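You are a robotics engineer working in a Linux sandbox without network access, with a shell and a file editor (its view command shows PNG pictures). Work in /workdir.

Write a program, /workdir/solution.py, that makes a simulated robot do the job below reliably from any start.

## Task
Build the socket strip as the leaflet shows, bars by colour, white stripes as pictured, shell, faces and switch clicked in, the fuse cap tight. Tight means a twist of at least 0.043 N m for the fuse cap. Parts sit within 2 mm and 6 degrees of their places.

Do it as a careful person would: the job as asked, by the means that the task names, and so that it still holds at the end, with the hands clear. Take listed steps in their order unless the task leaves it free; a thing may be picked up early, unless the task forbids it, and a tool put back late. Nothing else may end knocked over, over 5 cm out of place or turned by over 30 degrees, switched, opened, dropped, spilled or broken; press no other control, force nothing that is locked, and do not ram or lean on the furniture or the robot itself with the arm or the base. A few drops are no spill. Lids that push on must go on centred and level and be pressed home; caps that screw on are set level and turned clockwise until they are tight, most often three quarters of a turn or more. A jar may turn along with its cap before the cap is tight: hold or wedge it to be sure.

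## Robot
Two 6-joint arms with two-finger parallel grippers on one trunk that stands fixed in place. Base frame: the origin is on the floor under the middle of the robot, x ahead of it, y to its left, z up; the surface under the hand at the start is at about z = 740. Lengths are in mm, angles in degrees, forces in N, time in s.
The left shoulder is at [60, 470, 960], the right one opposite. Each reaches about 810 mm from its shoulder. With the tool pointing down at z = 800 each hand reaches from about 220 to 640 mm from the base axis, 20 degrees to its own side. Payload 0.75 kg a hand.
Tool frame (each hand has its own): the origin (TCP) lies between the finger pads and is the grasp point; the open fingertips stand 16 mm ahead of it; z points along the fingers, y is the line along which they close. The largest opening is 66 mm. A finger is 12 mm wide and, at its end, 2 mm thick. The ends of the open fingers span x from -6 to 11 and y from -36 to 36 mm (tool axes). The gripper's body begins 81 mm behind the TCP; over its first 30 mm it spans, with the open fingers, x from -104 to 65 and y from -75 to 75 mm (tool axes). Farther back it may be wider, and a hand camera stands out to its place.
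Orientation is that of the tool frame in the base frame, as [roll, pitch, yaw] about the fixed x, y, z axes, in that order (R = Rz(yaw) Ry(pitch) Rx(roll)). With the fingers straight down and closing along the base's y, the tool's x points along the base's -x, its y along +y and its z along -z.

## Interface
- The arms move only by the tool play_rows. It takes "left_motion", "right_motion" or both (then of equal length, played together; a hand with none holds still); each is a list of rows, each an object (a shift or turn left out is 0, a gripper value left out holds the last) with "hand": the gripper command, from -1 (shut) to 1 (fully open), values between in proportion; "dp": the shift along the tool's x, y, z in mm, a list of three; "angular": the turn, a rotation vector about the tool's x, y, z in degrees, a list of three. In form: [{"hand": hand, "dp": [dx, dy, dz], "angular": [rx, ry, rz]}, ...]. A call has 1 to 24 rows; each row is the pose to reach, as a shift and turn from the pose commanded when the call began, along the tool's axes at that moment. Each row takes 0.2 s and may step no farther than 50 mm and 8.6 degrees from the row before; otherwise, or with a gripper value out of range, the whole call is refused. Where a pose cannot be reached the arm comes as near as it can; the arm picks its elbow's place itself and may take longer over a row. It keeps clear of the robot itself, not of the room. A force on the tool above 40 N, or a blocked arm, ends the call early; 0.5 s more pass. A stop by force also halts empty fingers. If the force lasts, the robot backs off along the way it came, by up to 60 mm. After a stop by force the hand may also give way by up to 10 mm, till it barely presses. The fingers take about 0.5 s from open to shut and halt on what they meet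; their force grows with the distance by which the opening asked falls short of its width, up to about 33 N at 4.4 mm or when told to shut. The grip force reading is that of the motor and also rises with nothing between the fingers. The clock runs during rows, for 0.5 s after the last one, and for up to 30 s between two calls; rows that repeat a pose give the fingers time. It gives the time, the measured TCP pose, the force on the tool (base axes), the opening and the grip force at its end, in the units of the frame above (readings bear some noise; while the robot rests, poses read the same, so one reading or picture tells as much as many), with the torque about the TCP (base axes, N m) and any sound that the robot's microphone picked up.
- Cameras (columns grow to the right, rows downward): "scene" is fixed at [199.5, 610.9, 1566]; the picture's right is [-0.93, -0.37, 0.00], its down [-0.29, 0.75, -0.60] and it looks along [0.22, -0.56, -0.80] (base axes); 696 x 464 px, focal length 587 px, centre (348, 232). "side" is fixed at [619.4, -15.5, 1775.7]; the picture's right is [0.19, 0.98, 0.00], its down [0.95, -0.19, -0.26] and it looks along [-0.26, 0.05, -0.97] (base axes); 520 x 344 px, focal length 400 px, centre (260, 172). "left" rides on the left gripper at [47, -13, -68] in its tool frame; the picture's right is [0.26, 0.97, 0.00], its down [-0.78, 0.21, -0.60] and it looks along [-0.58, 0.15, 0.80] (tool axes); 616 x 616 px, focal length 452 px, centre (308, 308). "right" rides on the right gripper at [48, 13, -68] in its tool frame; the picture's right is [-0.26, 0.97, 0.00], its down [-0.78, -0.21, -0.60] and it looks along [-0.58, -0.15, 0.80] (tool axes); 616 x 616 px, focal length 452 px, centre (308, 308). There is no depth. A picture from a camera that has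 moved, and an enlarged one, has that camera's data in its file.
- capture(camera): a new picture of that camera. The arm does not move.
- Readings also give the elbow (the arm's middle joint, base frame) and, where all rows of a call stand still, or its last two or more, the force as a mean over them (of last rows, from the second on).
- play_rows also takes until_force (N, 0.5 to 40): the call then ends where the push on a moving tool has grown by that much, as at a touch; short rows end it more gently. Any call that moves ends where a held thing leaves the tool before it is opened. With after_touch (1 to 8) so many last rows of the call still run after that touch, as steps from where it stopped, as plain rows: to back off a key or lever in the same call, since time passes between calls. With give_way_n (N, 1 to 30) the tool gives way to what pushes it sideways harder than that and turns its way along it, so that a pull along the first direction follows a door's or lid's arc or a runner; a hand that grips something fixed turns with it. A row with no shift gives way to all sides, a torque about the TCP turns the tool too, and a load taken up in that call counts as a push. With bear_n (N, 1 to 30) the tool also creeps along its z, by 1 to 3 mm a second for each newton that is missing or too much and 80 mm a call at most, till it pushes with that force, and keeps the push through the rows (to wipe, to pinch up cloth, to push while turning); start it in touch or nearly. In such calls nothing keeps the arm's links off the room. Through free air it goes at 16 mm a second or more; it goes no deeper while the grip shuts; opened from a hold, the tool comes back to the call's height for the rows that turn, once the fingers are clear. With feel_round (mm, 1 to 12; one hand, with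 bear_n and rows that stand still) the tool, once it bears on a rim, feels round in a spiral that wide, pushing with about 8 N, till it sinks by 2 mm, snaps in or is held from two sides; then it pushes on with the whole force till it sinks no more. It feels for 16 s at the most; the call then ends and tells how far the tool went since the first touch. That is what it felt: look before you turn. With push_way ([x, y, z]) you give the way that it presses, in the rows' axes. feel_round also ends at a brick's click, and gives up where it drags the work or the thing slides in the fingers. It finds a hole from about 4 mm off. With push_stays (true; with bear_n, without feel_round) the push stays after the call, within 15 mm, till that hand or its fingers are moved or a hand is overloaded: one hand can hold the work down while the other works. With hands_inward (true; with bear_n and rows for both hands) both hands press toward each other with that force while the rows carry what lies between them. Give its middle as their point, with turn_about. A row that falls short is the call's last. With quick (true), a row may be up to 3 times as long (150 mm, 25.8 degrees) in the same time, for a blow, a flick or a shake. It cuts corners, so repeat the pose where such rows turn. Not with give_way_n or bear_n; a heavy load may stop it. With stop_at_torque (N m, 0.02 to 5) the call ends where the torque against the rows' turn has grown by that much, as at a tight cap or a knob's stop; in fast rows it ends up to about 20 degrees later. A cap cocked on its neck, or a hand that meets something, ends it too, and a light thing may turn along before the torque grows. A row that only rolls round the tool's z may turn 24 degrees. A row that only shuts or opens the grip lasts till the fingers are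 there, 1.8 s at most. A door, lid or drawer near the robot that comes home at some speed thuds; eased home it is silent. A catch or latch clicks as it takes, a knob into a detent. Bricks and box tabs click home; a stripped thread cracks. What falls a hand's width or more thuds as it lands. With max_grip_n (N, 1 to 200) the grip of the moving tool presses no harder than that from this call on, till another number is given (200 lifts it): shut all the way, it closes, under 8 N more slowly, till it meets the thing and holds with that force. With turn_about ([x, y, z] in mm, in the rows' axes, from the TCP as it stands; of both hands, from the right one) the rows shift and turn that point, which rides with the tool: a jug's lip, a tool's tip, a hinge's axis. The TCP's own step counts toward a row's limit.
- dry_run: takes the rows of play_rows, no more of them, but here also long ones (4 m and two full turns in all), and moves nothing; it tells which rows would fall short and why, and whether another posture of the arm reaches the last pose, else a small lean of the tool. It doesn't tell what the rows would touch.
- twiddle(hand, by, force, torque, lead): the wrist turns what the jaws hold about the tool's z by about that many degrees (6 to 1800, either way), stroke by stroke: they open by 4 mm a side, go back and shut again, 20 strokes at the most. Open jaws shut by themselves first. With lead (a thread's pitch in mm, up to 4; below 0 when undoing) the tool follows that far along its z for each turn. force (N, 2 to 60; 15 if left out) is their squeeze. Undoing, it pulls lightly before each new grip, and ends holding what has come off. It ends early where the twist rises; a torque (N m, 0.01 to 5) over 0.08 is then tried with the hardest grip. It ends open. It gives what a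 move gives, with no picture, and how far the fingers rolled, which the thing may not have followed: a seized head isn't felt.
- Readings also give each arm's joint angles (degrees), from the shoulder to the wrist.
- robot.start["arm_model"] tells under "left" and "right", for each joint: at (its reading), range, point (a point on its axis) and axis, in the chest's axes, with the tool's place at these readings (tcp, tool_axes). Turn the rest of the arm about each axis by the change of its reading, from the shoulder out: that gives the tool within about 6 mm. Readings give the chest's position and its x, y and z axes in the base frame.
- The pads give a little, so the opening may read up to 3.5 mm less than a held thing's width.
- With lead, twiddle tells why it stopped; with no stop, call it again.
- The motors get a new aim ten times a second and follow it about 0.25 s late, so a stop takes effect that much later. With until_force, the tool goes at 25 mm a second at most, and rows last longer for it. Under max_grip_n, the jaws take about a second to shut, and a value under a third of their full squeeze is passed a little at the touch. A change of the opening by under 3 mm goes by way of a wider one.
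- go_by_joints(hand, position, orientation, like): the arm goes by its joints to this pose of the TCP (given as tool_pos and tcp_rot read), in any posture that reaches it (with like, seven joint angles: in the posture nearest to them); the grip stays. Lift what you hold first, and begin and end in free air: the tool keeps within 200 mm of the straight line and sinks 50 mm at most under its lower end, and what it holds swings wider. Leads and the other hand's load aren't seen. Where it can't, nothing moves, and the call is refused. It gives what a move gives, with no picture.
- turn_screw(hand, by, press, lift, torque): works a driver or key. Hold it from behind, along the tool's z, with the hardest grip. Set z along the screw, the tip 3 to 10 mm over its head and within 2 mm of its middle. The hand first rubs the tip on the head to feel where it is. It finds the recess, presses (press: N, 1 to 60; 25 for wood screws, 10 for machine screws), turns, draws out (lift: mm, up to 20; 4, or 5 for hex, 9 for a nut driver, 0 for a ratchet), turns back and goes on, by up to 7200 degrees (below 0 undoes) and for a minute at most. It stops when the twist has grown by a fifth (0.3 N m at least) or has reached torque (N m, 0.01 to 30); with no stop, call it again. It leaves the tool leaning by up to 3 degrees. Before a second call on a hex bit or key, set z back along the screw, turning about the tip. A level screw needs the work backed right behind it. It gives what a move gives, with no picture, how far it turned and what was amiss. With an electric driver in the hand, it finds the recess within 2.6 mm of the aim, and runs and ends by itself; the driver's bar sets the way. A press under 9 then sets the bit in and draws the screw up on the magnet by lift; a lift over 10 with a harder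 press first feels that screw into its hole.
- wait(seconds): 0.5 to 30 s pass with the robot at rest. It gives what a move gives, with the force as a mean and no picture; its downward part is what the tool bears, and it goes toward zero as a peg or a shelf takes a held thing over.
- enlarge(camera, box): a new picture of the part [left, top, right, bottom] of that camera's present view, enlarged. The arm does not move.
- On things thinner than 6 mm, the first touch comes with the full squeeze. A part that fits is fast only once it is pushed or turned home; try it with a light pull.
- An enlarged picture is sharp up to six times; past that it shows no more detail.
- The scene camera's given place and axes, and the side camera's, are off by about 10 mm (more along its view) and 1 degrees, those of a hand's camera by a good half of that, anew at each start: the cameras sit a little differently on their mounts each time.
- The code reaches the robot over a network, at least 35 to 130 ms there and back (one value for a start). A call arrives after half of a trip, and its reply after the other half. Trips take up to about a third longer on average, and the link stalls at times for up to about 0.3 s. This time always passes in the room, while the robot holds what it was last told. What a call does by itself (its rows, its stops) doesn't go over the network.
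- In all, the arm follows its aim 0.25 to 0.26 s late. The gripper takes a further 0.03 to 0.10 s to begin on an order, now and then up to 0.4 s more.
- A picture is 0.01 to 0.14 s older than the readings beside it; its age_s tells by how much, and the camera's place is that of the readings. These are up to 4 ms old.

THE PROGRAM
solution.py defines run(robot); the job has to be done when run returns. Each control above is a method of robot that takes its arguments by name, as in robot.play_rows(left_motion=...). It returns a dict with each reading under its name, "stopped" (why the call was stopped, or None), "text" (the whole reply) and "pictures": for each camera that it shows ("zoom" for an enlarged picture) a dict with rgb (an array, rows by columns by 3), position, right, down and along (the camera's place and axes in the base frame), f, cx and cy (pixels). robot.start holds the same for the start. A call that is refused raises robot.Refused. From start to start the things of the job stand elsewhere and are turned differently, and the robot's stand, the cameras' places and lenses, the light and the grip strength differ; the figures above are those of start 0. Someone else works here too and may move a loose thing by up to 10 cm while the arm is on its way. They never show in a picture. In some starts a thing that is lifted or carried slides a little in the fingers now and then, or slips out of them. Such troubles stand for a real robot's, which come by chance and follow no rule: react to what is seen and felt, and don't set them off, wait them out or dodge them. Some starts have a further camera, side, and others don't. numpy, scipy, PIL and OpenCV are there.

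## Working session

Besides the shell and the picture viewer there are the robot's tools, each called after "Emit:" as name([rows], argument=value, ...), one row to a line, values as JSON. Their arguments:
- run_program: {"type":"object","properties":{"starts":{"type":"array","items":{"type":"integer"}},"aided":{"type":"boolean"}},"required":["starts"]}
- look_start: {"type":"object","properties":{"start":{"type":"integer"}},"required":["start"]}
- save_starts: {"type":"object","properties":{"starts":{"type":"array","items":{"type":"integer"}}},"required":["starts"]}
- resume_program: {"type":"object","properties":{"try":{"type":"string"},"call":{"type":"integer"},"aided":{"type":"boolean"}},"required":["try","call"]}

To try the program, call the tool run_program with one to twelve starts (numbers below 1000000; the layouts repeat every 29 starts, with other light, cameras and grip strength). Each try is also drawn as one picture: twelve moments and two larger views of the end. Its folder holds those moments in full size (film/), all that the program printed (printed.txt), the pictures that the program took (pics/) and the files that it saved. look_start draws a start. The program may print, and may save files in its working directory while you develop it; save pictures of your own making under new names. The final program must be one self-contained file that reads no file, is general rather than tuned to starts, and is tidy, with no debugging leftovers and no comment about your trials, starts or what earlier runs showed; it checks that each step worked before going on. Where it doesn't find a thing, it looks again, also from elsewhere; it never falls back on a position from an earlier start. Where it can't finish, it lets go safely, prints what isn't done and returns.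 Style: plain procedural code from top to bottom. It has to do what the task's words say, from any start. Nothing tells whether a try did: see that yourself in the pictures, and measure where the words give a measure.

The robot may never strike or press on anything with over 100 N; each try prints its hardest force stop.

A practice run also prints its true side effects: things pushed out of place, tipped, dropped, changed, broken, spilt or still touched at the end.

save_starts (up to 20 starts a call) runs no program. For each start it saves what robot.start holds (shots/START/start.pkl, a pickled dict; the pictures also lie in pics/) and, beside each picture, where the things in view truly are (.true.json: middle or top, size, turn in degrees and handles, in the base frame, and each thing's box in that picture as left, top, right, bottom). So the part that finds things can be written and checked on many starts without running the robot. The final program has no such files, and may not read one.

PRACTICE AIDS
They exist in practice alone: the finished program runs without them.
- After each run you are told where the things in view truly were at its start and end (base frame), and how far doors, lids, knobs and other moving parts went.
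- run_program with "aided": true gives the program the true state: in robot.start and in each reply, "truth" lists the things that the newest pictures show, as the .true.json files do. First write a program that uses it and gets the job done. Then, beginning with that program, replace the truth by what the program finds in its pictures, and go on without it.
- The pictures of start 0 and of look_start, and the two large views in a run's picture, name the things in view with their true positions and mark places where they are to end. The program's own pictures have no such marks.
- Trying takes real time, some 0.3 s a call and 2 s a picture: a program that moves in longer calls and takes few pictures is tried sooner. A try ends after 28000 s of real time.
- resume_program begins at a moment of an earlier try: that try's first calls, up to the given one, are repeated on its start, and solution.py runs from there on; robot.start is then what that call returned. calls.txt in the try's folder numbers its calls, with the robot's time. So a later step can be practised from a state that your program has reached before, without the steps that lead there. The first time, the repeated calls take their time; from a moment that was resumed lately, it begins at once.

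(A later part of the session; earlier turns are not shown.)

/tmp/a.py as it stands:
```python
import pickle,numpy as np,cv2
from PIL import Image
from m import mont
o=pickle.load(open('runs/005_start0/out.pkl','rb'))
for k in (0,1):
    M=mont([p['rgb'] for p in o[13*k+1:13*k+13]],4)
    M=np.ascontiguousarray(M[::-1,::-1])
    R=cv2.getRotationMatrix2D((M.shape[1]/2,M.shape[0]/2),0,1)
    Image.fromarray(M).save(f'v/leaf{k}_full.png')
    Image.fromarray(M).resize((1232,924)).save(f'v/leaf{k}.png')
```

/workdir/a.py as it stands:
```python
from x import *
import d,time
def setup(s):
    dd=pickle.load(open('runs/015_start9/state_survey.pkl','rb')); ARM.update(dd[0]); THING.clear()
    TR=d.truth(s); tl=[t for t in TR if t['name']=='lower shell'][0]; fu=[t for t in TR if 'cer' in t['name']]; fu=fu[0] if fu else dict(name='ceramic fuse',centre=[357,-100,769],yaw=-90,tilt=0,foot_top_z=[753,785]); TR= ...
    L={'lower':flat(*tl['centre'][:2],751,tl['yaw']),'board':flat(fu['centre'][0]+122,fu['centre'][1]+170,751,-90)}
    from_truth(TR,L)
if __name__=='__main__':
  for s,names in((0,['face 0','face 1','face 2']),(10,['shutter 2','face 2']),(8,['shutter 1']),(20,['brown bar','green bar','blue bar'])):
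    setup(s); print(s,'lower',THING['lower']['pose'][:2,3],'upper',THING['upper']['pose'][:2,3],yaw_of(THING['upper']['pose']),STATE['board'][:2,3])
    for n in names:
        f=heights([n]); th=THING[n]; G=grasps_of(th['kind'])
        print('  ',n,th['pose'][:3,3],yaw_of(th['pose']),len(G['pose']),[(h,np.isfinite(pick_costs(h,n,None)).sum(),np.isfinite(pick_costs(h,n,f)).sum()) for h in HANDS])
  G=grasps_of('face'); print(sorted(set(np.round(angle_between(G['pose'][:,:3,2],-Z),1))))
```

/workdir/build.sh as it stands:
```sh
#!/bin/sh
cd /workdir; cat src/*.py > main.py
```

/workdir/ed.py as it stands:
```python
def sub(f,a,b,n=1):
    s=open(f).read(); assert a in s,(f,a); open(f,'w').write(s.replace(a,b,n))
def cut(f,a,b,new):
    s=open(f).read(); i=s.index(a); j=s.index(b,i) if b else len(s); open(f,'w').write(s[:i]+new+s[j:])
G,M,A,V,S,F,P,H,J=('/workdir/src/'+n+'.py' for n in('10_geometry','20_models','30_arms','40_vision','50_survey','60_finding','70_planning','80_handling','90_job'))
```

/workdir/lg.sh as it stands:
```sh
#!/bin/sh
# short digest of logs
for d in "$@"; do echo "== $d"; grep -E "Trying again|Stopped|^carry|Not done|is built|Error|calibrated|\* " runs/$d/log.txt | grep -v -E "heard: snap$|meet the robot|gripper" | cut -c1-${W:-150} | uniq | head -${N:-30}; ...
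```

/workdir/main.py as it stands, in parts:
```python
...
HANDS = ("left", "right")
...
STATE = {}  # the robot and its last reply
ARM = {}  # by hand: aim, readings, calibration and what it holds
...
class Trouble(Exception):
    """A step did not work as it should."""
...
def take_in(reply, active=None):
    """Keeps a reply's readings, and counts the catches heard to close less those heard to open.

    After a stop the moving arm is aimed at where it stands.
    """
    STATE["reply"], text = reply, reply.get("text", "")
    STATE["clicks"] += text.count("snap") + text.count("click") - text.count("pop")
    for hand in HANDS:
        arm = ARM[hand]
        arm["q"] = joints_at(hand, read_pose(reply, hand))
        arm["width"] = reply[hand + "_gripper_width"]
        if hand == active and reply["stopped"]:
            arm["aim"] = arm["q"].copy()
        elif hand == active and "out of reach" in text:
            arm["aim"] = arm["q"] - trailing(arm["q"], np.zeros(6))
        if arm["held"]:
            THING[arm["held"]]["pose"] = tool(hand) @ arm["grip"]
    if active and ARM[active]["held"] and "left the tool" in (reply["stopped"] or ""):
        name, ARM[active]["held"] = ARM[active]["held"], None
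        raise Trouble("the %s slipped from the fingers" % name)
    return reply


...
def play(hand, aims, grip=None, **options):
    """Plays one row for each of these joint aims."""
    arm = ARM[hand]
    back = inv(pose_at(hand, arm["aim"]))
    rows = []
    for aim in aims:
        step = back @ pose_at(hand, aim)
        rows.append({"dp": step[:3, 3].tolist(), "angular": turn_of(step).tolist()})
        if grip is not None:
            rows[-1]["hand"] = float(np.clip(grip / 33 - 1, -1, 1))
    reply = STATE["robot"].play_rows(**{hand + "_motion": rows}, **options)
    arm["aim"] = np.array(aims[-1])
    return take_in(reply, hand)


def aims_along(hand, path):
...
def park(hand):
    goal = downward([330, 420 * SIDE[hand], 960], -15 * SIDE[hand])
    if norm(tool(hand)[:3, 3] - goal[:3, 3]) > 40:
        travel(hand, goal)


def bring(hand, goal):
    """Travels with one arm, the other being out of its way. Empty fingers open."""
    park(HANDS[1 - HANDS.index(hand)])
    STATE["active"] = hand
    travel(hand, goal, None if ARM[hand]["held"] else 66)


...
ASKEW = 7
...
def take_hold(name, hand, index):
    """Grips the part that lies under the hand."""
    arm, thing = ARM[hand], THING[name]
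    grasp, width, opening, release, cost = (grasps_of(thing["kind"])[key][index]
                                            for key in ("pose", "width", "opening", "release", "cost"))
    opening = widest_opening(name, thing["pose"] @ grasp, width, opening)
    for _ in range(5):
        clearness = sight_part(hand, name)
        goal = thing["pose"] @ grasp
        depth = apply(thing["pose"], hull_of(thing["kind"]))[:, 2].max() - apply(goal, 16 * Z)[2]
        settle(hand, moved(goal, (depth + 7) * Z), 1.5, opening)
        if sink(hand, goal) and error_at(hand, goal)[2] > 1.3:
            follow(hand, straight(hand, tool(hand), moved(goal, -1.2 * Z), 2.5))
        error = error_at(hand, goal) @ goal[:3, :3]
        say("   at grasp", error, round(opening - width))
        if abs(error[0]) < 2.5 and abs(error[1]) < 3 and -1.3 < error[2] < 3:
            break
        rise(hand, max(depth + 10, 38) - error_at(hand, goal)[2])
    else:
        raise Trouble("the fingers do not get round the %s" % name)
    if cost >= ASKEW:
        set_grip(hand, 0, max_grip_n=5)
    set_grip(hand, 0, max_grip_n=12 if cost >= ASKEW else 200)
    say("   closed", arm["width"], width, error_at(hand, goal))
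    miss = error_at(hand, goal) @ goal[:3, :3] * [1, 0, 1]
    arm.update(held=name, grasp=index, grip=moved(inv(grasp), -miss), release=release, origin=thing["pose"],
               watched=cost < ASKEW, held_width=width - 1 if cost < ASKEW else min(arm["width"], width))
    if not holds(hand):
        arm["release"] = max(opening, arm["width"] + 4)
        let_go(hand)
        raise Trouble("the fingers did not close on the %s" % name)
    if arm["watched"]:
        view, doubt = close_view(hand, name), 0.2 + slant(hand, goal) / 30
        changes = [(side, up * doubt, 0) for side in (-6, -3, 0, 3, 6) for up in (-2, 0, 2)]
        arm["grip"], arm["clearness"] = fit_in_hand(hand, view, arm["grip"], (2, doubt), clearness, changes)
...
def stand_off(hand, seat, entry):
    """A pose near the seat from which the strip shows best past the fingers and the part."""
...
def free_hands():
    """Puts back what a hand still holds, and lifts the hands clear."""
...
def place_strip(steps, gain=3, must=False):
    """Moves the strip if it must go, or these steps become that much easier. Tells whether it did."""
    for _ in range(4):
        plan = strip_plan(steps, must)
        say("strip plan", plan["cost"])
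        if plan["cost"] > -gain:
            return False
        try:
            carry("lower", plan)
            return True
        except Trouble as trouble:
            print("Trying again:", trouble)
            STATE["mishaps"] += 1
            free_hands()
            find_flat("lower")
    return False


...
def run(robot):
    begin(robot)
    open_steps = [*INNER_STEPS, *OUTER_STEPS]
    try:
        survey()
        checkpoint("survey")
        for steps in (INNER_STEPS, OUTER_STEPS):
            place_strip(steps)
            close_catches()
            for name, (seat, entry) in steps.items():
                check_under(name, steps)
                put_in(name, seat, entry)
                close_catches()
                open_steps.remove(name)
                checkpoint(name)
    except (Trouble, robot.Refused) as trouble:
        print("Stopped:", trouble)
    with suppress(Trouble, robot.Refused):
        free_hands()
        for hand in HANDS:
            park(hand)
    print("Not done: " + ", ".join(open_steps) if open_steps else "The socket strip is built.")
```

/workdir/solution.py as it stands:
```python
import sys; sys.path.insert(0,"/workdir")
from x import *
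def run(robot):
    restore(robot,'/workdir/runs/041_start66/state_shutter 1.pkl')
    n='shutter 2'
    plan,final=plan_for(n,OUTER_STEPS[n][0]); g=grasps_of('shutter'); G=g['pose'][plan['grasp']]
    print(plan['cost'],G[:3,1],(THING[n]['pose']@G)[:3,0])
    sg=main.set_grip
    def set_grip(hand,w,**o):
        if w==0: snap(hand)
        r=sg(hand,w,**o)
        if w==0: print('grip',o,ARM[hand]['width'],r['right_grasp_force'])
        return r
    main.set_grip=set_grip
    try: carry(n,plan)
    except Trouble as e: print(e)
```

```bash
cd /workdir && export OPENBLAS_NUM_THREADS=1 && cat > e1.py <<'EOF'
from ed import *
sub(H,'''    arm = ARM[hand]
    return bool(arm["held"]) and abs(arm["width"] - arm["held_width"]) < min(3, arm["held_width"] / 2)
''','''    """Whether the opening suits the held part. In a grip askew it may have turned to a thinner side."""
    arm = ARM[hand]
    if not arm["held"]:
        return False
    least = max(arm["held_width"] - 3, arm["held_width"] / 2) if arm["watched"] else 1
    return least < arm["width"] < arm["held_width"] + 3
''')
sub(H,"held_width=width - 1 if cost < ASKEW else min(arm[\"width\"], width))","held_width=width - (cost < ASKEW))")
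sub(H,"max_grip_n=12 if","max_grip_n=20 if")
EOF
python e1.py && ./build.sh && cat src/60_finding.py
```

```text
# ---------------------------------------------------------------------------- finding the parts

PAINT = {"face": "blue", "shutter": "orange", "switch": "red", "inlet": "black", "holder": "black",
         "cap": "black", "fuse": "white"}
SLEEVES = {"brown bar": "orange", "green bar": "green", "blue bar": "blue"}
LEAST_MERIT = {"face": 0.35, "shutter": 0.3, "bar": 0.27, "switch": 0.22}
LOOSE = ("inlet", "holder", "switch", "cap", *("%s %d" % (kind, k) for kind in ("shutter", "face") for k in (1, 2, 3)))
# The middle and half width of each colour's hue, and its least saturation.
HUES = {"blue": (230, 14, 0.25), "orange": (16, 7, 0.3), "red": (0, 9, 0.25), "wood": (34, 9, 0.15),
        "green": (115, 30, 0.25)}
# Places on a part that are lighter (1) or darker (-1) than the rest of it.
SPOTS = {"face": ([(x, 19, 15.6) for x in (-8, 0, 8)], 1),
         "inlet": ([(-8.4, y, z) for y, z in PINS], 1),
         "cap": ([(x, y, -0.3) for x in (-1, 1) for y in (-1, 1)], -1)}


def paint_of(name):
    return SLEEVES.get(name) or PAINT.get(THING[name]["kind"], "white")


def balance_white(views):
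    """Takes each camera's white from the upper shell."""
    top = on_map(THING["upper"]["pose"], "upper", -4)
    for hand in HANDS:
        layers = [plan_view(view, view["rgb"], BOARD_Z + 23) for view in views if view["hand"] == hand]
        pixels = np.concatenate([layer[top & (valid > 0)] for layer, valid in layers])
        ARM[hand]["white"] = np.median(pixels, 0)


def ramp(value, zero, one):
    return np.clip((value - zero) / (one - zero), 0, 1).astype(np.float32)


def colours(view):
    """For each colour of the parts, how well every pixel matches it (0 to 1)."""
    if "colours" not in view:
        smooth = cv2.GaussianBlur(view["rgb"].astype(np.float32), (0, 0), 0.8)
        balanced = smooth / np.float32(ARM[view["hand"]]["white"])
        hue, saturation, value = cv2.split(cv2.cvtColor(balanced, cv2.COLOR_RGB2HSV))
        view["colours"] = {
            name: ramp(abs((hue - middle + 180) % 360 - 180), half + 2, half - 2) * ramp(saturation, least, least + 0.1)
            for name, (middle, half, least) in HUES.items()}
        small = cv2.resize(value, None, fx=113 / view["f"], fy=113 / view["f"], interpolation=cv2.INTER_AREA)
        usual = cv2.resize(cv2.medianBlur(np.uint8(np.clip(160 * small, 0, 255)), 25), value.shape) / 160
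        darker = np.log((usual + 0.03) / (value + 0.03))
        grey = ramp(saturation - 0.02 / (value + 0.01), 0.16, 0.08)
        view["colours"]["black"] = grey * (ramp(value, 0.5, 0.3) + ramp(darker, 0.1, 0.5)) / 2
        view["colours"]["white"] = grey * ramp(darker, -0.1, -0.4)
    return view["colours"]


def directions(count):
    """Unit vectors spread evenly over the sphere."""
    k = np.arange(count)
    return about(2, 137.5 * k) @ about(1, np.degrees(np.arccos((2 * k + 1) / count - 1))) @ Z


def turned_alike(kind, turns, R, degrees):
    """Which of the turns leave the part standing as R does, to within this angle."""
    alike = alike_seats(kind, pose(R=R))[:, :3, :3]
    return (turns.reshape(-1, 9) @ alike.reshape(-1, 9).T).max(1) > 1 + 2 * np.cos(np.radians(degrees))


@lru_cache(None)
def turns_of(kind):
    """Orientations of the part all round, without those that look alike."""
    tilts = np.array([swing(down, -Z) for down in np.r_[-np.eye(3)[::-1], np.eye(3), directions(180)]])
    turns = (about(2, np.arange(0, 360, 12)) @ tilts[:, None]).reshape(-1, 3, 3)
    keep = np.ones(len(turns), bool)
    for k, R in enumerate(turns):
        if keep[k]:
            keep[k + 1:] &= ~turned_alike(kind, turns[k + 1:], R, 10)
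    return turns[keep]


@lru_cache(None)
def aspects_of(kind):
    """For eyes all round the part, a sample of the edges in sight and the length of them all."""
    model, eyes, samples = MODEL[kind], directions(400), []
    for eye in eyes:
        P, D, W = visible_edges(model, model["mid"] + 190 * eye)
        some = np.searchsorted(np.cumsum(W), (spread(96, 1)[:, 0] + 1) / 2 * W.sum())
        samples.append((P[some] - model["mid"], D[some], W.sum() * model["spacing"]))
    return eyes, *map(np.array, zip(*samples))


def coloured_edge_maps(view, colour, point, cell, margin):
    """Edge maps round the point with pixels of this size. Edges near the colour count most."""
    zoom = apply(inv(view["camera"]), point)[2] / view["f"] / cell
    small = [cv2.resize(layer, None, fx=zoom, fy=zoom, interpolation=cv2.INTER_AREA)
             for layer in (pyramid(view, 0), colours(view)[colour], np.float32(view["free"]))]
    weight = small[2] * (0.3 + 0.7 * cv2.dilate(small[1], np.ones((3, 3))))
    return edge_maps(dict(levels=small[:1], free=weight), 0, margin), zoom


def search(views, kind, colour, point, count=24):
    """Poses near the point, resting a little below it, in which the part's edges match the views best."""
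    model, turns = MODEL[kind], turns_of(kind)
    eyes, points, ways, lengths = aspects_of(kind)
    cell = norm(model["high"] - model["low"]) / 36
    lift = -(turns[:, 2] @ (hull_of(kind) - model["mid"]).T).min(1)
    middles = point + (lift[:, None] - 10.5) * Z
    shifts = np.mgrid[-10:11, -10:11, -3:4].reshape(3, -1).T * [cell, cell, 2.3]
    total = np.zeros((len(turns), len(shifts)), np.float32)
    for view in views:
        maps, zoom = coloured_edge_maps(view, colour, point, cell, 14)
        column, row = np.round((project(view, point + shifts) - project(view, point)) * zoom + 14).clip(0, 28).astype(int).T
        back = inv(view["camera"]) @ pose(middles, turns)
        aspect = (inv(back)[:, :3, 3] @ eyes.T).argmax(1)
        Q = apply(back, points[aspect])
        bins = direction_bins(edge_normals(Q, ways[aspect] @ back[:, :3, :3].transpose(0, 2, 1))[0])
        pixels = (Q[..., :2] / Q[..., 2:] * view["f"] + view["centre"] + 0.5) * zoom
        u, v = np.moveaxis(pixels.astype(int).clip(0, maps.shape[1] - 1), 2, 0)
        for k in range(len(turns)):
            total[k] += (maps[bins[k], v[k], u[k]].mean(0)[row, column] - 0.07) * lengths[aspect[k]]
    score, guesses = total.max(1), []
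    for _ in range(count):
        k = score.argmax()
        guesses.append(pose(middles[k] + shifts[total[k].argmax()] - turns[k] @ model["mid"], turns[k]))
        score[turned_alike(kind, turns, turns[k], 18)] = -np.inf
    return guesses


def corners_of(shape):
    form, _, low, high = shape
    ring = about(2, np.arange(45, 405, 90 if form == "box" else 22.5))[:, :, 0] * (2**0.5 if form == "box" else 1)
    return (low + high) / 2 + np.r_[ring + Z, ring - Z] * (high - low) / 2


def silhouette(view, kind, T):
    """The pixels that the coloured blocks of the part cover."""
    drawn = np.zeros(view["free"].shape, np.uint8)
    for shape in MODEL[kind]["shapes"][{"switch": 1, "bar": 4}.get(kind, 0):]:
        if shape[1]:
            pixels = project(view, apply(T, corners_of(shape))).clip(-999, 9999).astype(np.int32)
            cv2.fillConvexPoly(drawn, cv2.convexHull(pixels), 1)
    return drawn


def colour_match(view, kind, colour, T):
    """How much more of the part's colour there is within its outline than just outside."""
    drawn, layer = silhouette(view, kind, T), colours(view)[colour]
    size = int(view["f"] * 5 / apply(inv(view["camera"]), T[:3, 3])[2]) | 1
    around = cv2.dilate(drawn, np.ones((size, size), np.uint8)) - drawn
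    within, outside = (cv2.mean(layer, mask * view["free"])[0] for mask in (drawn, around))
    return (within - outside) * (0.1 if colour in ("black", "white") else 0.5)


def spot_match(view, kind, T):
    """How well the part's light or dark spots show (-1 to 1)."""
    if kind not in SPOTS:
        return 0
    spots, sign = np.array(SPOTS[kind][0], float), SPOTS[kind][1]
    pixels = project(view, apply(T, spots))
    seen = in_sight(view, pixels) & ~screened(MODEL[kind], spots, apply(inv(T), view["camera"][:3, 3]))
    if not seen.any():
        return 0
    light, (u, v) = pyramid(view, 0).min(2), np.round(pixels[seen]).astype(int).T
    usual = np.median(light[silhouette(view, kind, T) > 0])
    return np.tanh(2 * sign * (light[v, u] - usual)).sum() / len(spots)


def lying_flat(kind, T):
    """The nearest pose with a side of the part level, and the angle to it."""
    k = abs(T[2, :3]).argmax()
    turn = turn_of(swing(T[:3, k] * np.sign(T[2, k]), Z))
    return nudged(T, np.r_[0, 0, 0, turn], apply(T, MODEL[kind]["mid"])), norm(turn)


def fit_resting(views, kind, T, stages):
    """Fits a loose part; one that is nearly level is taken to be level."""
    level, angle = lying_flat(kind, T)
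    if angle < 7:
        return fit(views, MODEL[kind], level, belief(3, [0.05, 0.05, 10]), stages)[:2]
    return fit(views, MODEL[kind], T, belief(3, 10), stages)[:2]


def merit(views, kind, colour, T, level):
    """How well a fitted pose explains the views. Parts rest on something, mostly upright."""
    model, values = MODEL[kind], []
    for view in views:
        U, score, _ = fit([view], model, T, belief(0.7, 0.5), WIDE[3:])
        length = edges_in_view(view, model, U)[3].sum() * model["spacing"]
        values.append((score - 0.2) * length / (6 * norm(model["high"] - model["low"]))
                      + colour_match(view, kind, colour, U) + 0.12 * spot_match(view, kind, U))
    lowest = apply(T, hull_of(kind))[:, 2].min()
    return (np.mean(values) + 0.01 * T[2, 2] + 0.02 * (lying_flat(kind, T)[1] < 1)
            - 0.03 * abs(lowest - np.clip(lowest, level - 18, level - 3)))


def variants(kind, T):
    """Poses that are easily taken for this one."""
    mid = MODEL[kind]["mid"]
    turns = {"holder": about(2, np.arange(15, 90, 15)), "inlet": about(0, [90, 180, 270]),
             "face": [*about(2, [90, 180, 270]), about(0, 180)], "cap": about(0, [180])}.get(kind, [])
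    return [T @ pose(mid - R @ mid, R) for R in turns]


def recognise(views, kind, colour, point):
    """The merit and the pose of this kind of part, taken for what lies at the point."""
    fits = [fit_resting(views, kind, T, WIDE[:4]) for T in search(views, kind, colour, point)]
    poses = [T for T, _ in sorted(fits, key=lambda pair: -pair[1])[:8]]
    for _ in range(2):
        poses = [fit_resting(views, kind, T, WIDE[2:5])[0] for T in poses]
        value, T = max(((merit(views, kind, colour, T, point[2]), T) for T in poses), key=lambda pair: pair[0])
        poses = [T, lying_flat(kind, T)[0], *variants(kind, T)]
    return value, T


def supports():
    return {name: thing for name, thing in THING.items()
            if name in ("rack", "block", "upper", "lower") and thing["pose"] is not None}


def vacant(colour, near):
    """The map's cells where no known thing could be taken for a part of this colour.

    Only round the place where a part was lost may it lie on top of something.
    """
    free = np.ones(MAP_XY.shape[:2], bool)
    for name, thing in THING.items():
        alike = colour in ("black", "white", PAINT.get(thing["kind"])) or thing["kind"] == "bar"
        if alike and thing["pose"] is not None:
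            corners = apply(thing["pose"], hull_of(thing["kind"]))[:, :2]
            cells = np.round((corners - MAP_XY[0, 0]) / MAP_CELL).astype(np.int32)[:, ::-1]
            under = cv2.fillConvexPoly(np.zeros(free.shape, np.uint8), cv2.convexHull(cells.copy()), 1) > 0
            if near is not None and name in supports():
                under &= norm(MAP_XY - near[:2], axis=2) > 100
            free &= ~under
    return free


def blobs(views, colour, near):
    """Places where a patch of this colour and of a part's size lies, with its clearness."""
    level = np.full(MAP_XY.shape[:2], BOARD_Z + 5)
    for thing in supports().values():
        level[on_map(thing["pose"], thing["kind"])] = BOARD_Z + 5 + MODEL[thing["kind"]]["high"][2]
    layer, seen = fused(views, [colours(view)[colour] for view in views], level)
    layer = np.float32(layer * ndimage.binary_erosion(vacant(colour, near), iterations=2, border_value=1))
    size = {"blue": 18, "black": 8}.get(colour, 7) / MAP_CELL
    middle = cv2.GaussianBlur(layer, (0, 0), size / 2)
    around = [ndimage.shift(middle, 3 * size * about(2, a)[:2, 0], order=0) for a in range(0, 360, 15)]
    score = (middle - np.minimum(around[:12], around[12:]).max(0)) * seen
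    beyond = abs((MAP_XY - STATE["board"][:2, 3]) @ STATE["board"][:2, :2]) - MODEL["board"]["high"][:2]
    score *= ramp(beyond.max(2), 250, 50)
    found = []
    while score.max() > 0.08 and len(found) < 16:
        cell = np.unravel_index(score.argmax(), score.shape)
        found.append((score[cell], np.r_[MAP_XY[cell], level[cell]]))
        score[norm(MAP_XY - MAP_XY[cell], axis=2) < 2.2 * size * MAP_CELL] = 0
    return found


def examine(point, names):
    """Looks closely at the point, and gives the pose to that one of these parts that lies there."""
    kinds = sorted({THING[name]["kind"] for name in names})
    colour = paint_of(names[0])
    least, views = LEAST_MERIT.get(kinds[0], 0.09), []
    for count in (3, 2):
        for _ in range(count):
            views.append(look_at(point, max(map(radius_of, names)) + 18, unlike=views[-3:]))
        value, T, kind = max(((*recognise(views, kind, colour, point), kind) for kind in kinds), key=lambda found: found[0])
        middle = apply(T, MODEL[kind]["mid"])
        point = np.r_[middle[:2], point[2]]
        say("examine", kind, round(value, 2), middle, "tilt", angle_between(T[:3, 2], Z).round(), yaw_of(T).round())
        if not least / 2 < value < max(least + 0.06, 1.5 * least):
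            break
    taken = [name for name, thing in THING.items() if thing["kind"] == kind != "bar" and thing["pose"] is not None
             and norm(middle_of(name) - middle) < radius_of(name) / 2]
    if value < least or taken:
        return
    if kind == "inlet":
        views.append(look_at(point, 35, toward=unit(0.9 * Z - T[:3, 0])))
        T = recognise(views, kind, colour, point)[1]
    if kind == "fuse" and (2 * Z - X) @ T[:3, 2] < 0:
        T = T @ pose(32 * Z, about(0, 180))
    name = next(name for name in names if THING[name]["kind"] == kind)
    lowest = apply(T, hull_of(kind))[:, 2].min()
    for level in (TABLE_Z, BOARD_Z):
        if abs(lowest - level) < 1.8:
            T = moved(T, (level - lowest) * Z)
    THING[name]["pose"] = T
    note(name, views[-1], T, value, np.eye(6))


def missing(names):
    return [name for name in names if THING[name]["pose"] is None]


def find_parts(views, names, near=None):
    """Examines the patches of the parts' colours, the clearest first, until all are found."""
    for colour in sorted(set(map(paint_of, names)), reverse=True):
        alike = [name for name in names if paint_of(name) == colour]
        found = blobs(views, colour, near)
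        if near is not None:
            found.sort(key=lambda blob: -blob[0] / (1 + (norm(blob[1] - near) / 150) ** 2))
        for _, point in found:
            if missing(alike) and vacant(colour, near)[tuple(np.int32((point[:2] - MAP_XY[0, 0]) / MAP_CELL))]:
                with suppress(OutOfReach):
                    examine(point, missing(alike))


def whiteness(views, point):
    """How much of something light and grey, as the fuse is, the views show round the point."""
    layer = fused(views, [colours(view)["white"] for view in views], point[2])[0]
    return layer[norm(MAP_XY - point[:2], axis=2) < 8].sum()


def find_stands(views):
    """Finds the wooden rack and block on the board, and the bars and the fuse that stand in them."""
    wood = fused(views, [colours(view)["wood"] for view in views], BOARD_Z + 10)[0] > 0.5
    wood = ndimage.binary_fill_holes(wood & on_map(STATE["board"], "board", -8))
    labels, count = ndimage.label(ndimage.binary_opening(wood, iterations=4))
    boxes = [cv2.minAreaRect(np.float32(MAP_XY[labels == k + 1])) for k in range(count)]
    for kind in ("rack", "block"):
        model = MODEL[kind]
        misfits = [norm(sorted(size)[::-1] - (model["high"] - model["low"])[:2]) for _, size, _ in boxes]
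        if min(misfits, default=99) > 40:
            raise Trouble("the %s is not to be seen" % kind)
        middle, (length, width), yaw = boxes[np.argmin(misfits)]
        guesses = [flat(*middle, BOARD_Z, yaw + 90 * (width > length) + turn) @ flat(-model["mid"][0], 0, 0)
                   for turn in (0, 180)]
        view = look_at(np.r_[middle, BOARD_Z + 10], 100, distance=240)
        guess = max(guesses, key=lambda T: whiteness(views, apply(T, 30 * Z)))
        THING[kind]["pose"] = fit([view], model, guess, belief([5, 5, 0.3], [0.1, 0.1, 3]))[0]
        note(kind, view, THING[kind]["pose"], 0, np.eye(6))
        if kind == "rack":
            find_bars(view)
    find_fuse()


def find_fuse():
    """Looks whether the fuse stands in the block."""
    T, views = moved(THING["block"]["pose"], 2 * Z), []
    for way in (1, -1):
        views.append(look_at(apply(T, 20 * Z), 45, Z + way * T[:3, 1], unlike=views))
    T, score, _ = fit(views, MODEL["fuse"], T, belief([3, 3, 0.5], 0.5), screens=[("block", THING["block"]["pose"])])
    u, v = np.array([project(view, apply(T, 32 * Z)) for view in views]).astype(int).clip(0, len(views[0]["free"]) - 1).T
    white = np.mean([colours(view)["white"][row, column] for view, row, column in zip(views, v, u)])
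    note("fuse", views[0], T, score, np.eye(6))
    say("fuse in block", round(score, 2), round(white, 2))
    if score + 0.2 * white > 0.26:
        THING["fuse"]["pose"] = T


def find_bars(view):
    """Tells by their sleeves' colours which bar stands in which slot of the rack."""
    slots = THING["rack"]["pose"] @ flat(0, np.array([-35, 0, 35]), 2)
    sleeves = np.mgrid[-36:37:8, -2:3, 13:14].reshape(3, -1).T
    u, v = np.moveaxis(project(view, apply(slots, sleeves)).astype(int).clip(0, len(view["free"]) - 1), 2, 0)
    for name in missing(SLEEVES):
        share = colours(view)[SLEEVES[name]][v, u].mean(1)
        say(name, np.round(share * 100))
        if share.max() > 0.55:
            THING[name]["pose"] = slots[share.argmax()]


def in_rack(name):
    local = inv(THING["rack"]["pose"]) @ THING[name]["pose"]
    return local[2, 2] > 0.99 and (abs(local[:3, 3]) < [10, 40, 5]).all()


def find_flat(name):
    """Finds a big flat thing that may no longer be where it was: on the board, or leaning on something."""
    thing, views = THING[name], []
    model, known = MODEL[thing["kind"]], thing["pose"]
    last = on_board(known)
    others = [middle_of(other) for other in ("lower", "upper") if other != name and other in THING]
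    level = last @ flat(*np.mgrid[-70:71:70, -70:71:70, 0:1, -48:49:6].reshape(4, -1))
    leans = [pose(22 * Z)] + [pose(12 * Z, rotation(way * np.array(turn)))
                              for way in (-1, 1) for turn in ((25, 0, 0), (0, 6, 0), (0, 12, 0))]
    free = [hand for hand in HANDS if not ARM[hand]["held"]]
    for hands in (free, HANDS, HANDS, HANDS):
        with suppress(OutOfReach):
            views.append(look_at(last[:3, 3], 400, hands=hands, unlike=views, distance=360))
            slid = [T for T in slide(views[-1], model, level, 2, 14) if all(norm(T[:3, 3] - p) > 40 for p in others)]
            tries = [(views[-1:], T, belief([30, 30, 0.3], [0.2, 0.2, 6]), on_board(T)) for T in [last] + slid[:10]]
            if len(views) > 1:
                guesses = [last @ flat(0, 0, 0, yaw) @ lean for yaw in range(-30, 31, 6) for lean in leans]
                tries += [(views, T, belief(30, 15), T) for T in slide(views[-1], model, guesses, 2, 14)[:15]]
            found = []
            for some, guess, prior, expected in tries:
                set_pose(name, guess)
                found.append(fit(some, model, guess, prior, WIDE, screens_for(name), expected))
            T, score, _ = max(found, key=lambda result: result[1])
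            set_pose(name, known)
            note(name, views[-1], T, score, np.eye(6))
            if score > 0.45:
                return set_pose(name, on_board(T) if lies_on_board(T) else T)
    raise Trouble("the %s is not to be seen" % name)


def find_again(name):
    """Finds a thing that has shifted or fallen: in its stand, round its last place, or anywhere."""
    if name in ("lower", "upper"):
        return find_flat(name)
    near = middle_of(name) * [1, 1, 0] + (BOARD_Z + 5) * Z
    THING[name]["pose"], views = None, []
    if name in SLEEVES:
        find_flat("rack")
        find_bars(look_at(middle_of("rack"), 100, distance=240))
    if name == "fuse":
        find_flat("block")
        find_fuse()
    if missing([name]):
        for _ in range(3):
            views.append(look_at(near, 400, unlike=views, distance=330))
        find_parts(views, [name], near)
    if missing([name]):
        find_parts(survey_views("left") + survey_views("right"), [name], near)
    if missing([name]):
        raise Trouble("the %s is not to be seen" % name)


def survey():
    """Calibrates the arms and finds everything, with a second and third round from other places."""
    for name in ("lower", "upper", "rack", "block", "fuse", *SLEEVES, *LOOSE):
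        THING[name] = dict(kind=next(word for word in name.split() if word in MODEL), pose=None)
    for shift in ((0, 0), (-30, 40), (20, -50)):
        views = survey_views("left", shift) + survey_views("right", shift)
        if missing(["lower"]):
            places = calibrate_by(views)
            if places is None:
                continue
            STATE["board"] = places["board"]
            THING["lower"]["pose"], THING["upper"]["pose"] = places["lower"], places["upper"]
            balance_white(views)
        with suppress(Trouble):
            if missing(["rack", "block", "fuse", *SLEEVES]):
                find_stands(views)
            find_parts(views, missing([*LOOSE, *SLEEVES, "fuse"]))
        if not missing(THING):
            return
    raise Trouble("not found: " + ", ".join(missing(THING)))
```

```bash
cd /workdir && export OPENBLAS_NUM_THREADS=1 && cat > e1.py <<'EOF'
from ed import *
sub(A,'''    reply = STATE["robot"].play_rows(**{hand + "_motion": rows}, **options)
''','''    try:
        reply = STATE["robot"].play_rows(**{hand + "_motion": rows}, **options)
    except STATE["robot"].Refused as refusal:
        raise Trouble("a move of the %s arm was refused: %s" % (hand, refusal))
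''')
sub(J,'''    except (Trouble, robot.Refused) as trouble:
        print("Stopped:", trouble)
    with suppress(Trouble, robot.Refused):
        free_hands()
        for hand in HANDS:
            park(hand)
''','''    except Exception as trouble:
        print("Stopped:", trouble)
        say(__import__("traceback").format_exc())
    with suppress(Exception):
        free_hands()
    for hand in HANDS:
        with suppress(Trouble):
            park(hand)
''')
sub(H,'''    for _ in range(5):
        bring(hand, stand_off(hand, seat, entry))''','''    for _ in range(4):
        bring(hand, stand_off(hand, seat, entry))''')
EOF
python e1.py && ./build.sh && printf 'import sys; sys.path.insert(0,"/workdir")\nfrom x import *\n' > solution.py && (python plan.py 8 13 & python plan.py 25 16; wait)
```

```text
8 <low l -4 t0> inL3 <hol r 2 t0> <low l -26 t0> <shu r 19 t0> 26
25 <low l -10 t0> inL4 <hol r 5 t0> <low l -21 t0> <shu r 14 t39> <fac r 2 t0> 36
13 <low l -7 t0> hoL3 <low l -8 t0> <shu r 0 t0> <shu r 13 t19> <fac r 1 t0> <fac r 1 t0> fuL3 <swi l 6 t0> <cap r 0 t0> 50
16 brL3 grL4 blL4 <inl l 13 t90> <inl l 8 t0> <low l -15 t0> shL3 <cap r 8 t31> 41
```

Emit:
run_program(starts=[45,54,39,33])

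```text
start 45: the program ran to its end; ended at 1963 s after 1076 calls; force stops 0; side effects: none; picture: runs/045_start45/film.png
truly, at the start (base frame, mm): lower shell middle [509.0, 70.0, 762.0], turned -90.0 degrees; brown contact bar middle [359.0, 287.0, 764.0], turned -90.0 degrees; green contact bar middle [394.0, 287.0, 764.0], turned -90.0 degrees; blue contact bar middle [429.0, 287.0, 764.0], turned -90.0 degrees; power inlet middle [287.0, 303.0, 751.0], turned -166.0 degrees; fuse holder middle [500.0, 227.0, 773.0], turned -21.0 degrees; ceramic fuse middle [357.0, -100.0, 769.0], turned -90.0 degrees; safety shutter middle [288.0, -152.0, 746.0], turned -20.0 degrees; safety shutter middle [564.0, 133.0, 757.0], turned 42.0 degrees; safety shutter middle [571.0, -284.0, 746.0], turned 131.0 degrees; upper shell middle [414.0, 70.0, 762.0], turned -90.0 degrees; switch button middle [302.0, -291.0, 752.0], turned 178.0 degrees; fuse cap middle [299.0, -203.0, 749.0], turned 88.0 degrees; socket face middle [499.0, -110.0, 758.0], turned -90.0 degrees; socket face middle [447.0, -266.0, 755.0], turned -21.0 degrees; socket face middle [590.0, -174.0, 758.0], turned -176.0 degrees
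truly, at the end (base frame, mm): lower shell middle [390.0, 47.0, 762.0], turned -77.0 degrees; brown contact bar middle [386.0, 0.0, 765.0], turned -77.0 degrees; green contact bar middle [400.0, 3.0, 765.0], turned -77.0 degrees; blue contact bar middle [414.0, 7.0, 765.0], turned -77.0 degrees; power inlet middle [363.0, 163.0, 766.0], turned -77.0 degrees; fuse holder middle [371.0, 127.0, 776.0], turned -81.0 degrees; ceramic fuse middle [371.0, 127.0, 793.0], turned -5.0 degrees; safety shutter middle [411.0, -45.0, 788.0], turned 103.0 degrees; safety shutter middle [389.0, 52.0, 788.0], turned 103.0 degrees; safety shutter middle [400.0, 4.0, 788.0], turned 103.0 degrees; upper shell middle [390.0, 47.0, 780.0], turned -77.0 degrees; switch button middle [378.0, 98.0, 792.0], turned 175.0 degrees; fuse cap middle [371.0, 127.0, 807.0], turned -79.0 degrees; socket face middle [389.0, 52.0, 793.0], turned -77.0 degrees; socket face middle [411.0, -45.0, 793.0], turned -77.0 degrees; socket face middle [400.0, 3.0, 793.0], turned -77.0 degrees
truly, parts that move: card tray left inner wall turns from 90 (shut) to 0 (open) degrees: 0 at the start, 0 to 0 on the way, 0 at the end; card tray left front ear turns from 90 (shut) to 0 (open) degrees: 0 at the start, 0 to 0 on the way, 0 at the end
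The socket strip is built.

start 54: the program ran to its end; ended at 1665 s after 921 calls; force stops 0; side effects: none; picture: runs/045_start54/film.png
truly, at the start (base frame, mm): lower shell middle [509.0, -30.0, 762.0], turned -90.0 degrees; brown contact bar middle [359.0, 187.0, 764.0], turned -90.0 degrees; green contact bar middle [394.0, 187.0, 764.0], turned -90.0 degrees; blue contact bar middle [429.0, 187.0, 764.0], turned -90.0 degrees; power inlet middle [569.0, 109.0, 763.0], turned 143.0 degrees; fuse holder middle [618.0, -2.0, 773.0], turned -104.0 degrees; safety shutter middle [543.0, -302.0, 757.0], turned -146.0 degrees; safety shutter middle [292.0, 73.0, 746.0], turned -31.0 degrees; safety shutter middle [648.0, -186.0, 754.0], turned 128.0 degrees; upper shell middle [414.0, -30.0, 762.0], turned -90.0 degrees; switch button middle [563.0, -359.0, 752.0], turned -80.0 degrees; fuse cap middle [339.0, -321.0, 758.0], turned -145.0 degrees; socket face middle [517.0, -214.0, 758.0], turned -159.0 degrees; socket face middle [475.0, -365.0, 755.0], turned -74.0 degrees; socket face middle [654.0, -273.0, 754.0], turned 77.0 degrees; grey work board middle [479.0, -30.0, 752.0], turned -90.0 degrees
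truly, at the end (base frame, mm): lower shell middle [435.0, -147.0, 762.0], turned -91.0 degrees; brown contact bar middle [421.0, -192.0, 765.0], turned -91.0 degrees; green contact bar middle [435.0, -192.0, 765.0], turned 89.0 degrees; blue contact bar middle [449.0, -192.0, 765.0], turned 89.0 degrees; power inlet middle [437.0, -28.0, 766.0], turned -91.0 degrees; fuse holder middle [436.0, -65.0, 776.0], turned -94.0 degrees; ceramic fuse middle [436.0, -65.0, 793.0], turned -5.0 degrees; safety shutter middle [435.0, -141.0, 788.0], turned -91.0 degrees; safety shutter middle [434.0, -241.0, 788.0], turned -91.0 degrees; upper shell middle [435.0, -147.0, 780.0], turned -91.0 degrees; switch button middle [436.0, -95.0, 792.0], turned -120.0 degrees; fuse cap middle [436.0, -65.0, 807.0], turned 82.0 degrees; socket face middle [434.0, -192.0, 793.0], turned -91.0 degrees; socket face middle [435.0, -142.0, 793.0], turned -91.0 degrees; socket face middle [434.0, -242.0, 793.0], turned -91.0 degrees; card tray left front ear middle [349.0, -500.0, 741.0], turned to 0.0 degrees (shut 90.0, open 0.0)
truly, parts that move: card tray left front ear turns from 90 (shut) to 0 (open) degrees: -0 at the start, -0 to -0 on the way, 0 at the end
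The socket strip is built.

start 39: the program ran to its end; ended at 1625 s after 898 calls; force stops 0; side effects: none; picture: runs/045_start39/film.png
truly, at the start (base frame, mm): lower shell middle [582.0, 54.0, 762.0], turned -65.0 degrees; brown contact bar middle [359.0, 237.0, 764.0], turned -90.0 degrees; green contact bar middle [394.0, 237.0, 764.0], turned -90.0 degrees; blue contact bar middle [429.0, 237.0, 764.0], turned -90.0 degrees; power inlet middle [599.0, 242.0, 763.0], turned 130.0 degrees; fuse holder middle [493.0, 311.0, 773.0], turned 129.0 degrees; ceramic fuse middle [357.0, -150.0, 769.0], turned -90.0 degrees; safety shutter middle [360.0, -101.0, 757.0], turned -139.0 degrees; safety shutter middle [460.0, -247.0, 757.0], turned 32.0 degrees; safety shutter middle [635.0, -109.0, 757.0], turned 78.0 degrees; upper shell middle [414.0, 20.0, 762.0], turned -90.0 degrees; switch button middle [542.0, -226.0, 763.0], turned -151.0 degrees; fuse cap middle [391.0, -272.0, 758.0], turned 70.0 degrees; socket face middle [568.0, -124.0, 758.0], turned -158.0 degrees; socket face middle [594.0, -316.0, 753.0], turned 67.0 degrees; socket face middle [648.0, -196.0, 756.0], turned -4.0 degrees
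truly, at the end (base frame, mm): lower shell middle [422.0, -45.0, 762.0], turned -65.0 degrees; brown contact bar middle [428.0, -93.0, 765.0], turned -65.0 degrees; green contact bar middle [441.0, -86.0, 765.0], turned 115.0 degrees; blue contact bar middle [454.0, -81.0, 765.0], turned 115.0 degrees; power inlet middle [372.0, 62.0, 766.0], turned -65.0 degrees; fuse holder middle [387.0, 29.0, 776.0], turned -69.0 degrees; ceramic fuse middle [387.0, 29.0, 793.0], turned 65.0 degrees; safety shutter middle [462.0, -132.0, 788.0], turned 115.0 degrees; safety shutter middle [441.0, -87.0, 788.0], turned 115.0 degrees; safety shutter middle [420.0, -41.0, 788.0], turned 115.0 degrees; upper shell middle [422.0, -45.0, 780.0], turned -65.0 degrees; switch button middle [400.0, 2.0, 792.0], turned 165.0 degrees; fuse cap middle [387.0, 29.0, 807.0], turned 38.0 degrees; socket face middle [420.0, -41.0, 793.0], turned -65.0 degrees; socket face middle [441.0, -86.0, 793.0], turned -65.0 degrees; socket face middle [462.0, -131.0, 793.0], turned -65.0 degrees
The socket strip is built.

start 33: the program ran to its end; ended at 1651 s after 896 calls; force stops 0; side effects: none; picture: runs/045_start33/film.png
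truly, at the start (base frame, mm): lower shell middle [509.0, 70.0, 762.0], turned -90.0 degrees; brown contact bar middle [359.0, 287.0, 764.0], turned -90.0 degrees; green contact bar middle [394.0, 287.0, 764.0], turned -90.0 degrees; blue contact bar middle [429.0, 287.0, 764.0], turned -90.0 degrees; power inlet middle [602.0, 260.0, 763.0], turned 85.0 degrees; fuse holder middle [637.0, 99.0, 773.0], turned 11.0 degrees; ceramic fuse middle [357.0, -100.0, 769.0], turned -90.0 degrees; safety shutter middle [309.0, 74.0, 753.0], turned 115.0 degrees; safety shutter middle [631.0, -43.0, 757.0], turned -53.0 degrees; safety shutter middle [573.0, -28.0, 757.0], turned -34.0 degrees; upper shell middle [414.0, 70.0, 762.0], turned -90.0 degrees; switch button middle [399.0, -152.0, 763.0], turned 173.0 degrees; fuse cap middle [300.0, -197.0, 749.0], turned -74.0 degrees; socket face middle [462.0, -114.0, 758.0], turned -80.0 degrees; socket face middle [513.0, -231.0, 758.0], turned 31.0 degrees; socket face middle [645.0, -152.0, 757.0], turned -45.0 degrees
truly, at the end (base frame, mm): lower shell middle [415.0, 54.0, 762.0], turned -121.0 degrees; brown contact bar middle [380.0, 22.0, 765.0], turned -121.0 degrees; green contact bar middle [393.0, 15.0, 765.0], turned 59.0 degrees; blue contact bar middle [405.0, 8.0, 765.0], turned 59.0 degrees; power inlet middle [476.0, 156.0, 766.0], turned -120.0 degrees; fuse holder middle [457.0, 125.0, 776.0], turned 147.0 degrees; ceramic fuse middle [456.0, 125.0, 793.0], turned -129.0 degrees; safety shutter middle [417.0, 59.0, 788.0], turned -121.0 degrees; safety shutter middle [392.0, 15.0, 788.0], turned -120.0 degrees; upper shell middle [415.0, 54.0, 780.0], turned -120.0 degrees; switch button middle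 [441.0, 99.0, 792.0], turned 174.0 degrees; fuse cap middle [457.0, 125.0, 807.0], turned 1.0 degrees; socket face middle [392.0, 15.0, 793.0], turned -120.0 degrees; socket face middle [367.0, -28.0, 793.0], turned -120.0 degrees; socket face middle [418.0, 59.0, 793.0], turned -120.0 degrees; card tray left front ear middle [350.0, -400.0, 741.0], turned to 0.0 degrees (shut 90.0, open 0.0)
truly, parts that move: card tray left front ear turns from 90 (shut) to 0 (open) degrees: 0 at the start, 0 to 0 on the way, 0 at the end
The socket strip is built.
```

```bash
cd /workdir && ./lg.sh 045_start45 045_start54 045_start39 045_start33; grep -h "extra" runs/045_*/log.txt; ls runs/045_start45 | grep -v -E "^n[0-9]|state_" 
```

```text
== 045_start45
calibrated [16, 11] 31
Trying again: the brown bar is not home
Trying again: the green bar is not home
Trying again: the blue bar is not home
carry inlet left 9.7 [347.4  95.5 755.7] 60.0 tilt 26.0
Trying again: the upper slipped from the fingers
carry lower left -14.4 [390.  40. 751.] -77.0 tilt 0.0
Trying again: the shutter 2 is not where it was
Trying again: the shutter 2 is not home
Trying again: the shutter 2 does not go in
Trying again: the shutter 3 is not home
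carry cap right 9.0 [340.  -13.9 755.6] -90.0 tilt 31.0
The socket strip is built.
== 045_start54
calibrated [12, 13] 35
carry lower left -11.1 [500. 145. 751.] -89.0 tilt 0.0
carry inlet left 1.4 [360.   0. 751.] 90.0 tilt 0.0
carry holder right 5.7 [360.   0. 751.] 45.0 tilt 0.0
carry lower left -21.0 [ 440. -140.  751.] -90.0 tilt 0.0
Trying again: the shutter 1 is not home
carry shutter 2 right 14.1 [369.6 -97.9 755.4] 58.0 tilt 19.0
carry face 3 right 2.4 [ 370. -100.  751.] 15.0 tilt 0.0
Trying again: the face 3 is not where it was
carry face 3 right 4.9 [370.   0. 751.] 120.0 tilt 0.0
The socket strip is built.
== 045_start39
calibrated [16, 14] 36
carry lower left -29.4 [510. 115. 751.] -95.0 tilt 0.0
carry lower left -21.3 [420. -50. 751.] -65.0 tilt 0.0
carry shutter 1 right 10.4 [350. -60. 751.] 105.0 tilt 0.0
carry face 1 right 1.4 [ 420. -210.  751.] 165.0 tilt 0.0
Trying again: the face 1 is not where it was
Trying again: the face 1 does not go in
carry face 3 right 4.1 [ 440. -230.  751.] 0.0 tilt 0.0
carry cap right 0.0 [340. -10. 751.] 105.0 tilt 0.0
The socket strip is built.
== 045_start33
calibrated [16, 15] 34
carry lower left -6.4 [520. 235. 751.] -90.0 tilt 0.0
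carry holder left 3.1 [350.   0. 751.] -120.0 tilt 0.0
carry lower left -5.2 [410.  55. 751.] -120.0 tilt 0.0
carry shutter 1 right 9.5 [350. 100. 751.] 135.0 tilt 0.0
Trying again: the shutter 1 is not where it was
carry shutter 1 right 5.4 [360. 150. 751.] -45.0 tilt 0.0
carry shutter 2 right 3.7 [350. 100. 751.] 135.0 tilt 0.0
carry face 1 right 5.0 [360. 120. 751.] -45.0 tilt 0.0
carry face 3 right 0.2 [450. -70. 751.] 0.0 tilt 0.0
carry switch right 0.3 [340.  40. 751.] -105.0 tilt 0.0
carry cap right 8.6 [357.3 137.3 755.6] 135.0 tilt 31.0
The socket strip is built.
   extra 51
   extra 119
   extra 71
   extra 74
   extra 45
   extra 113
calls.txt
film
film.png
log.txt
pics
printed.txt
solution.py
```

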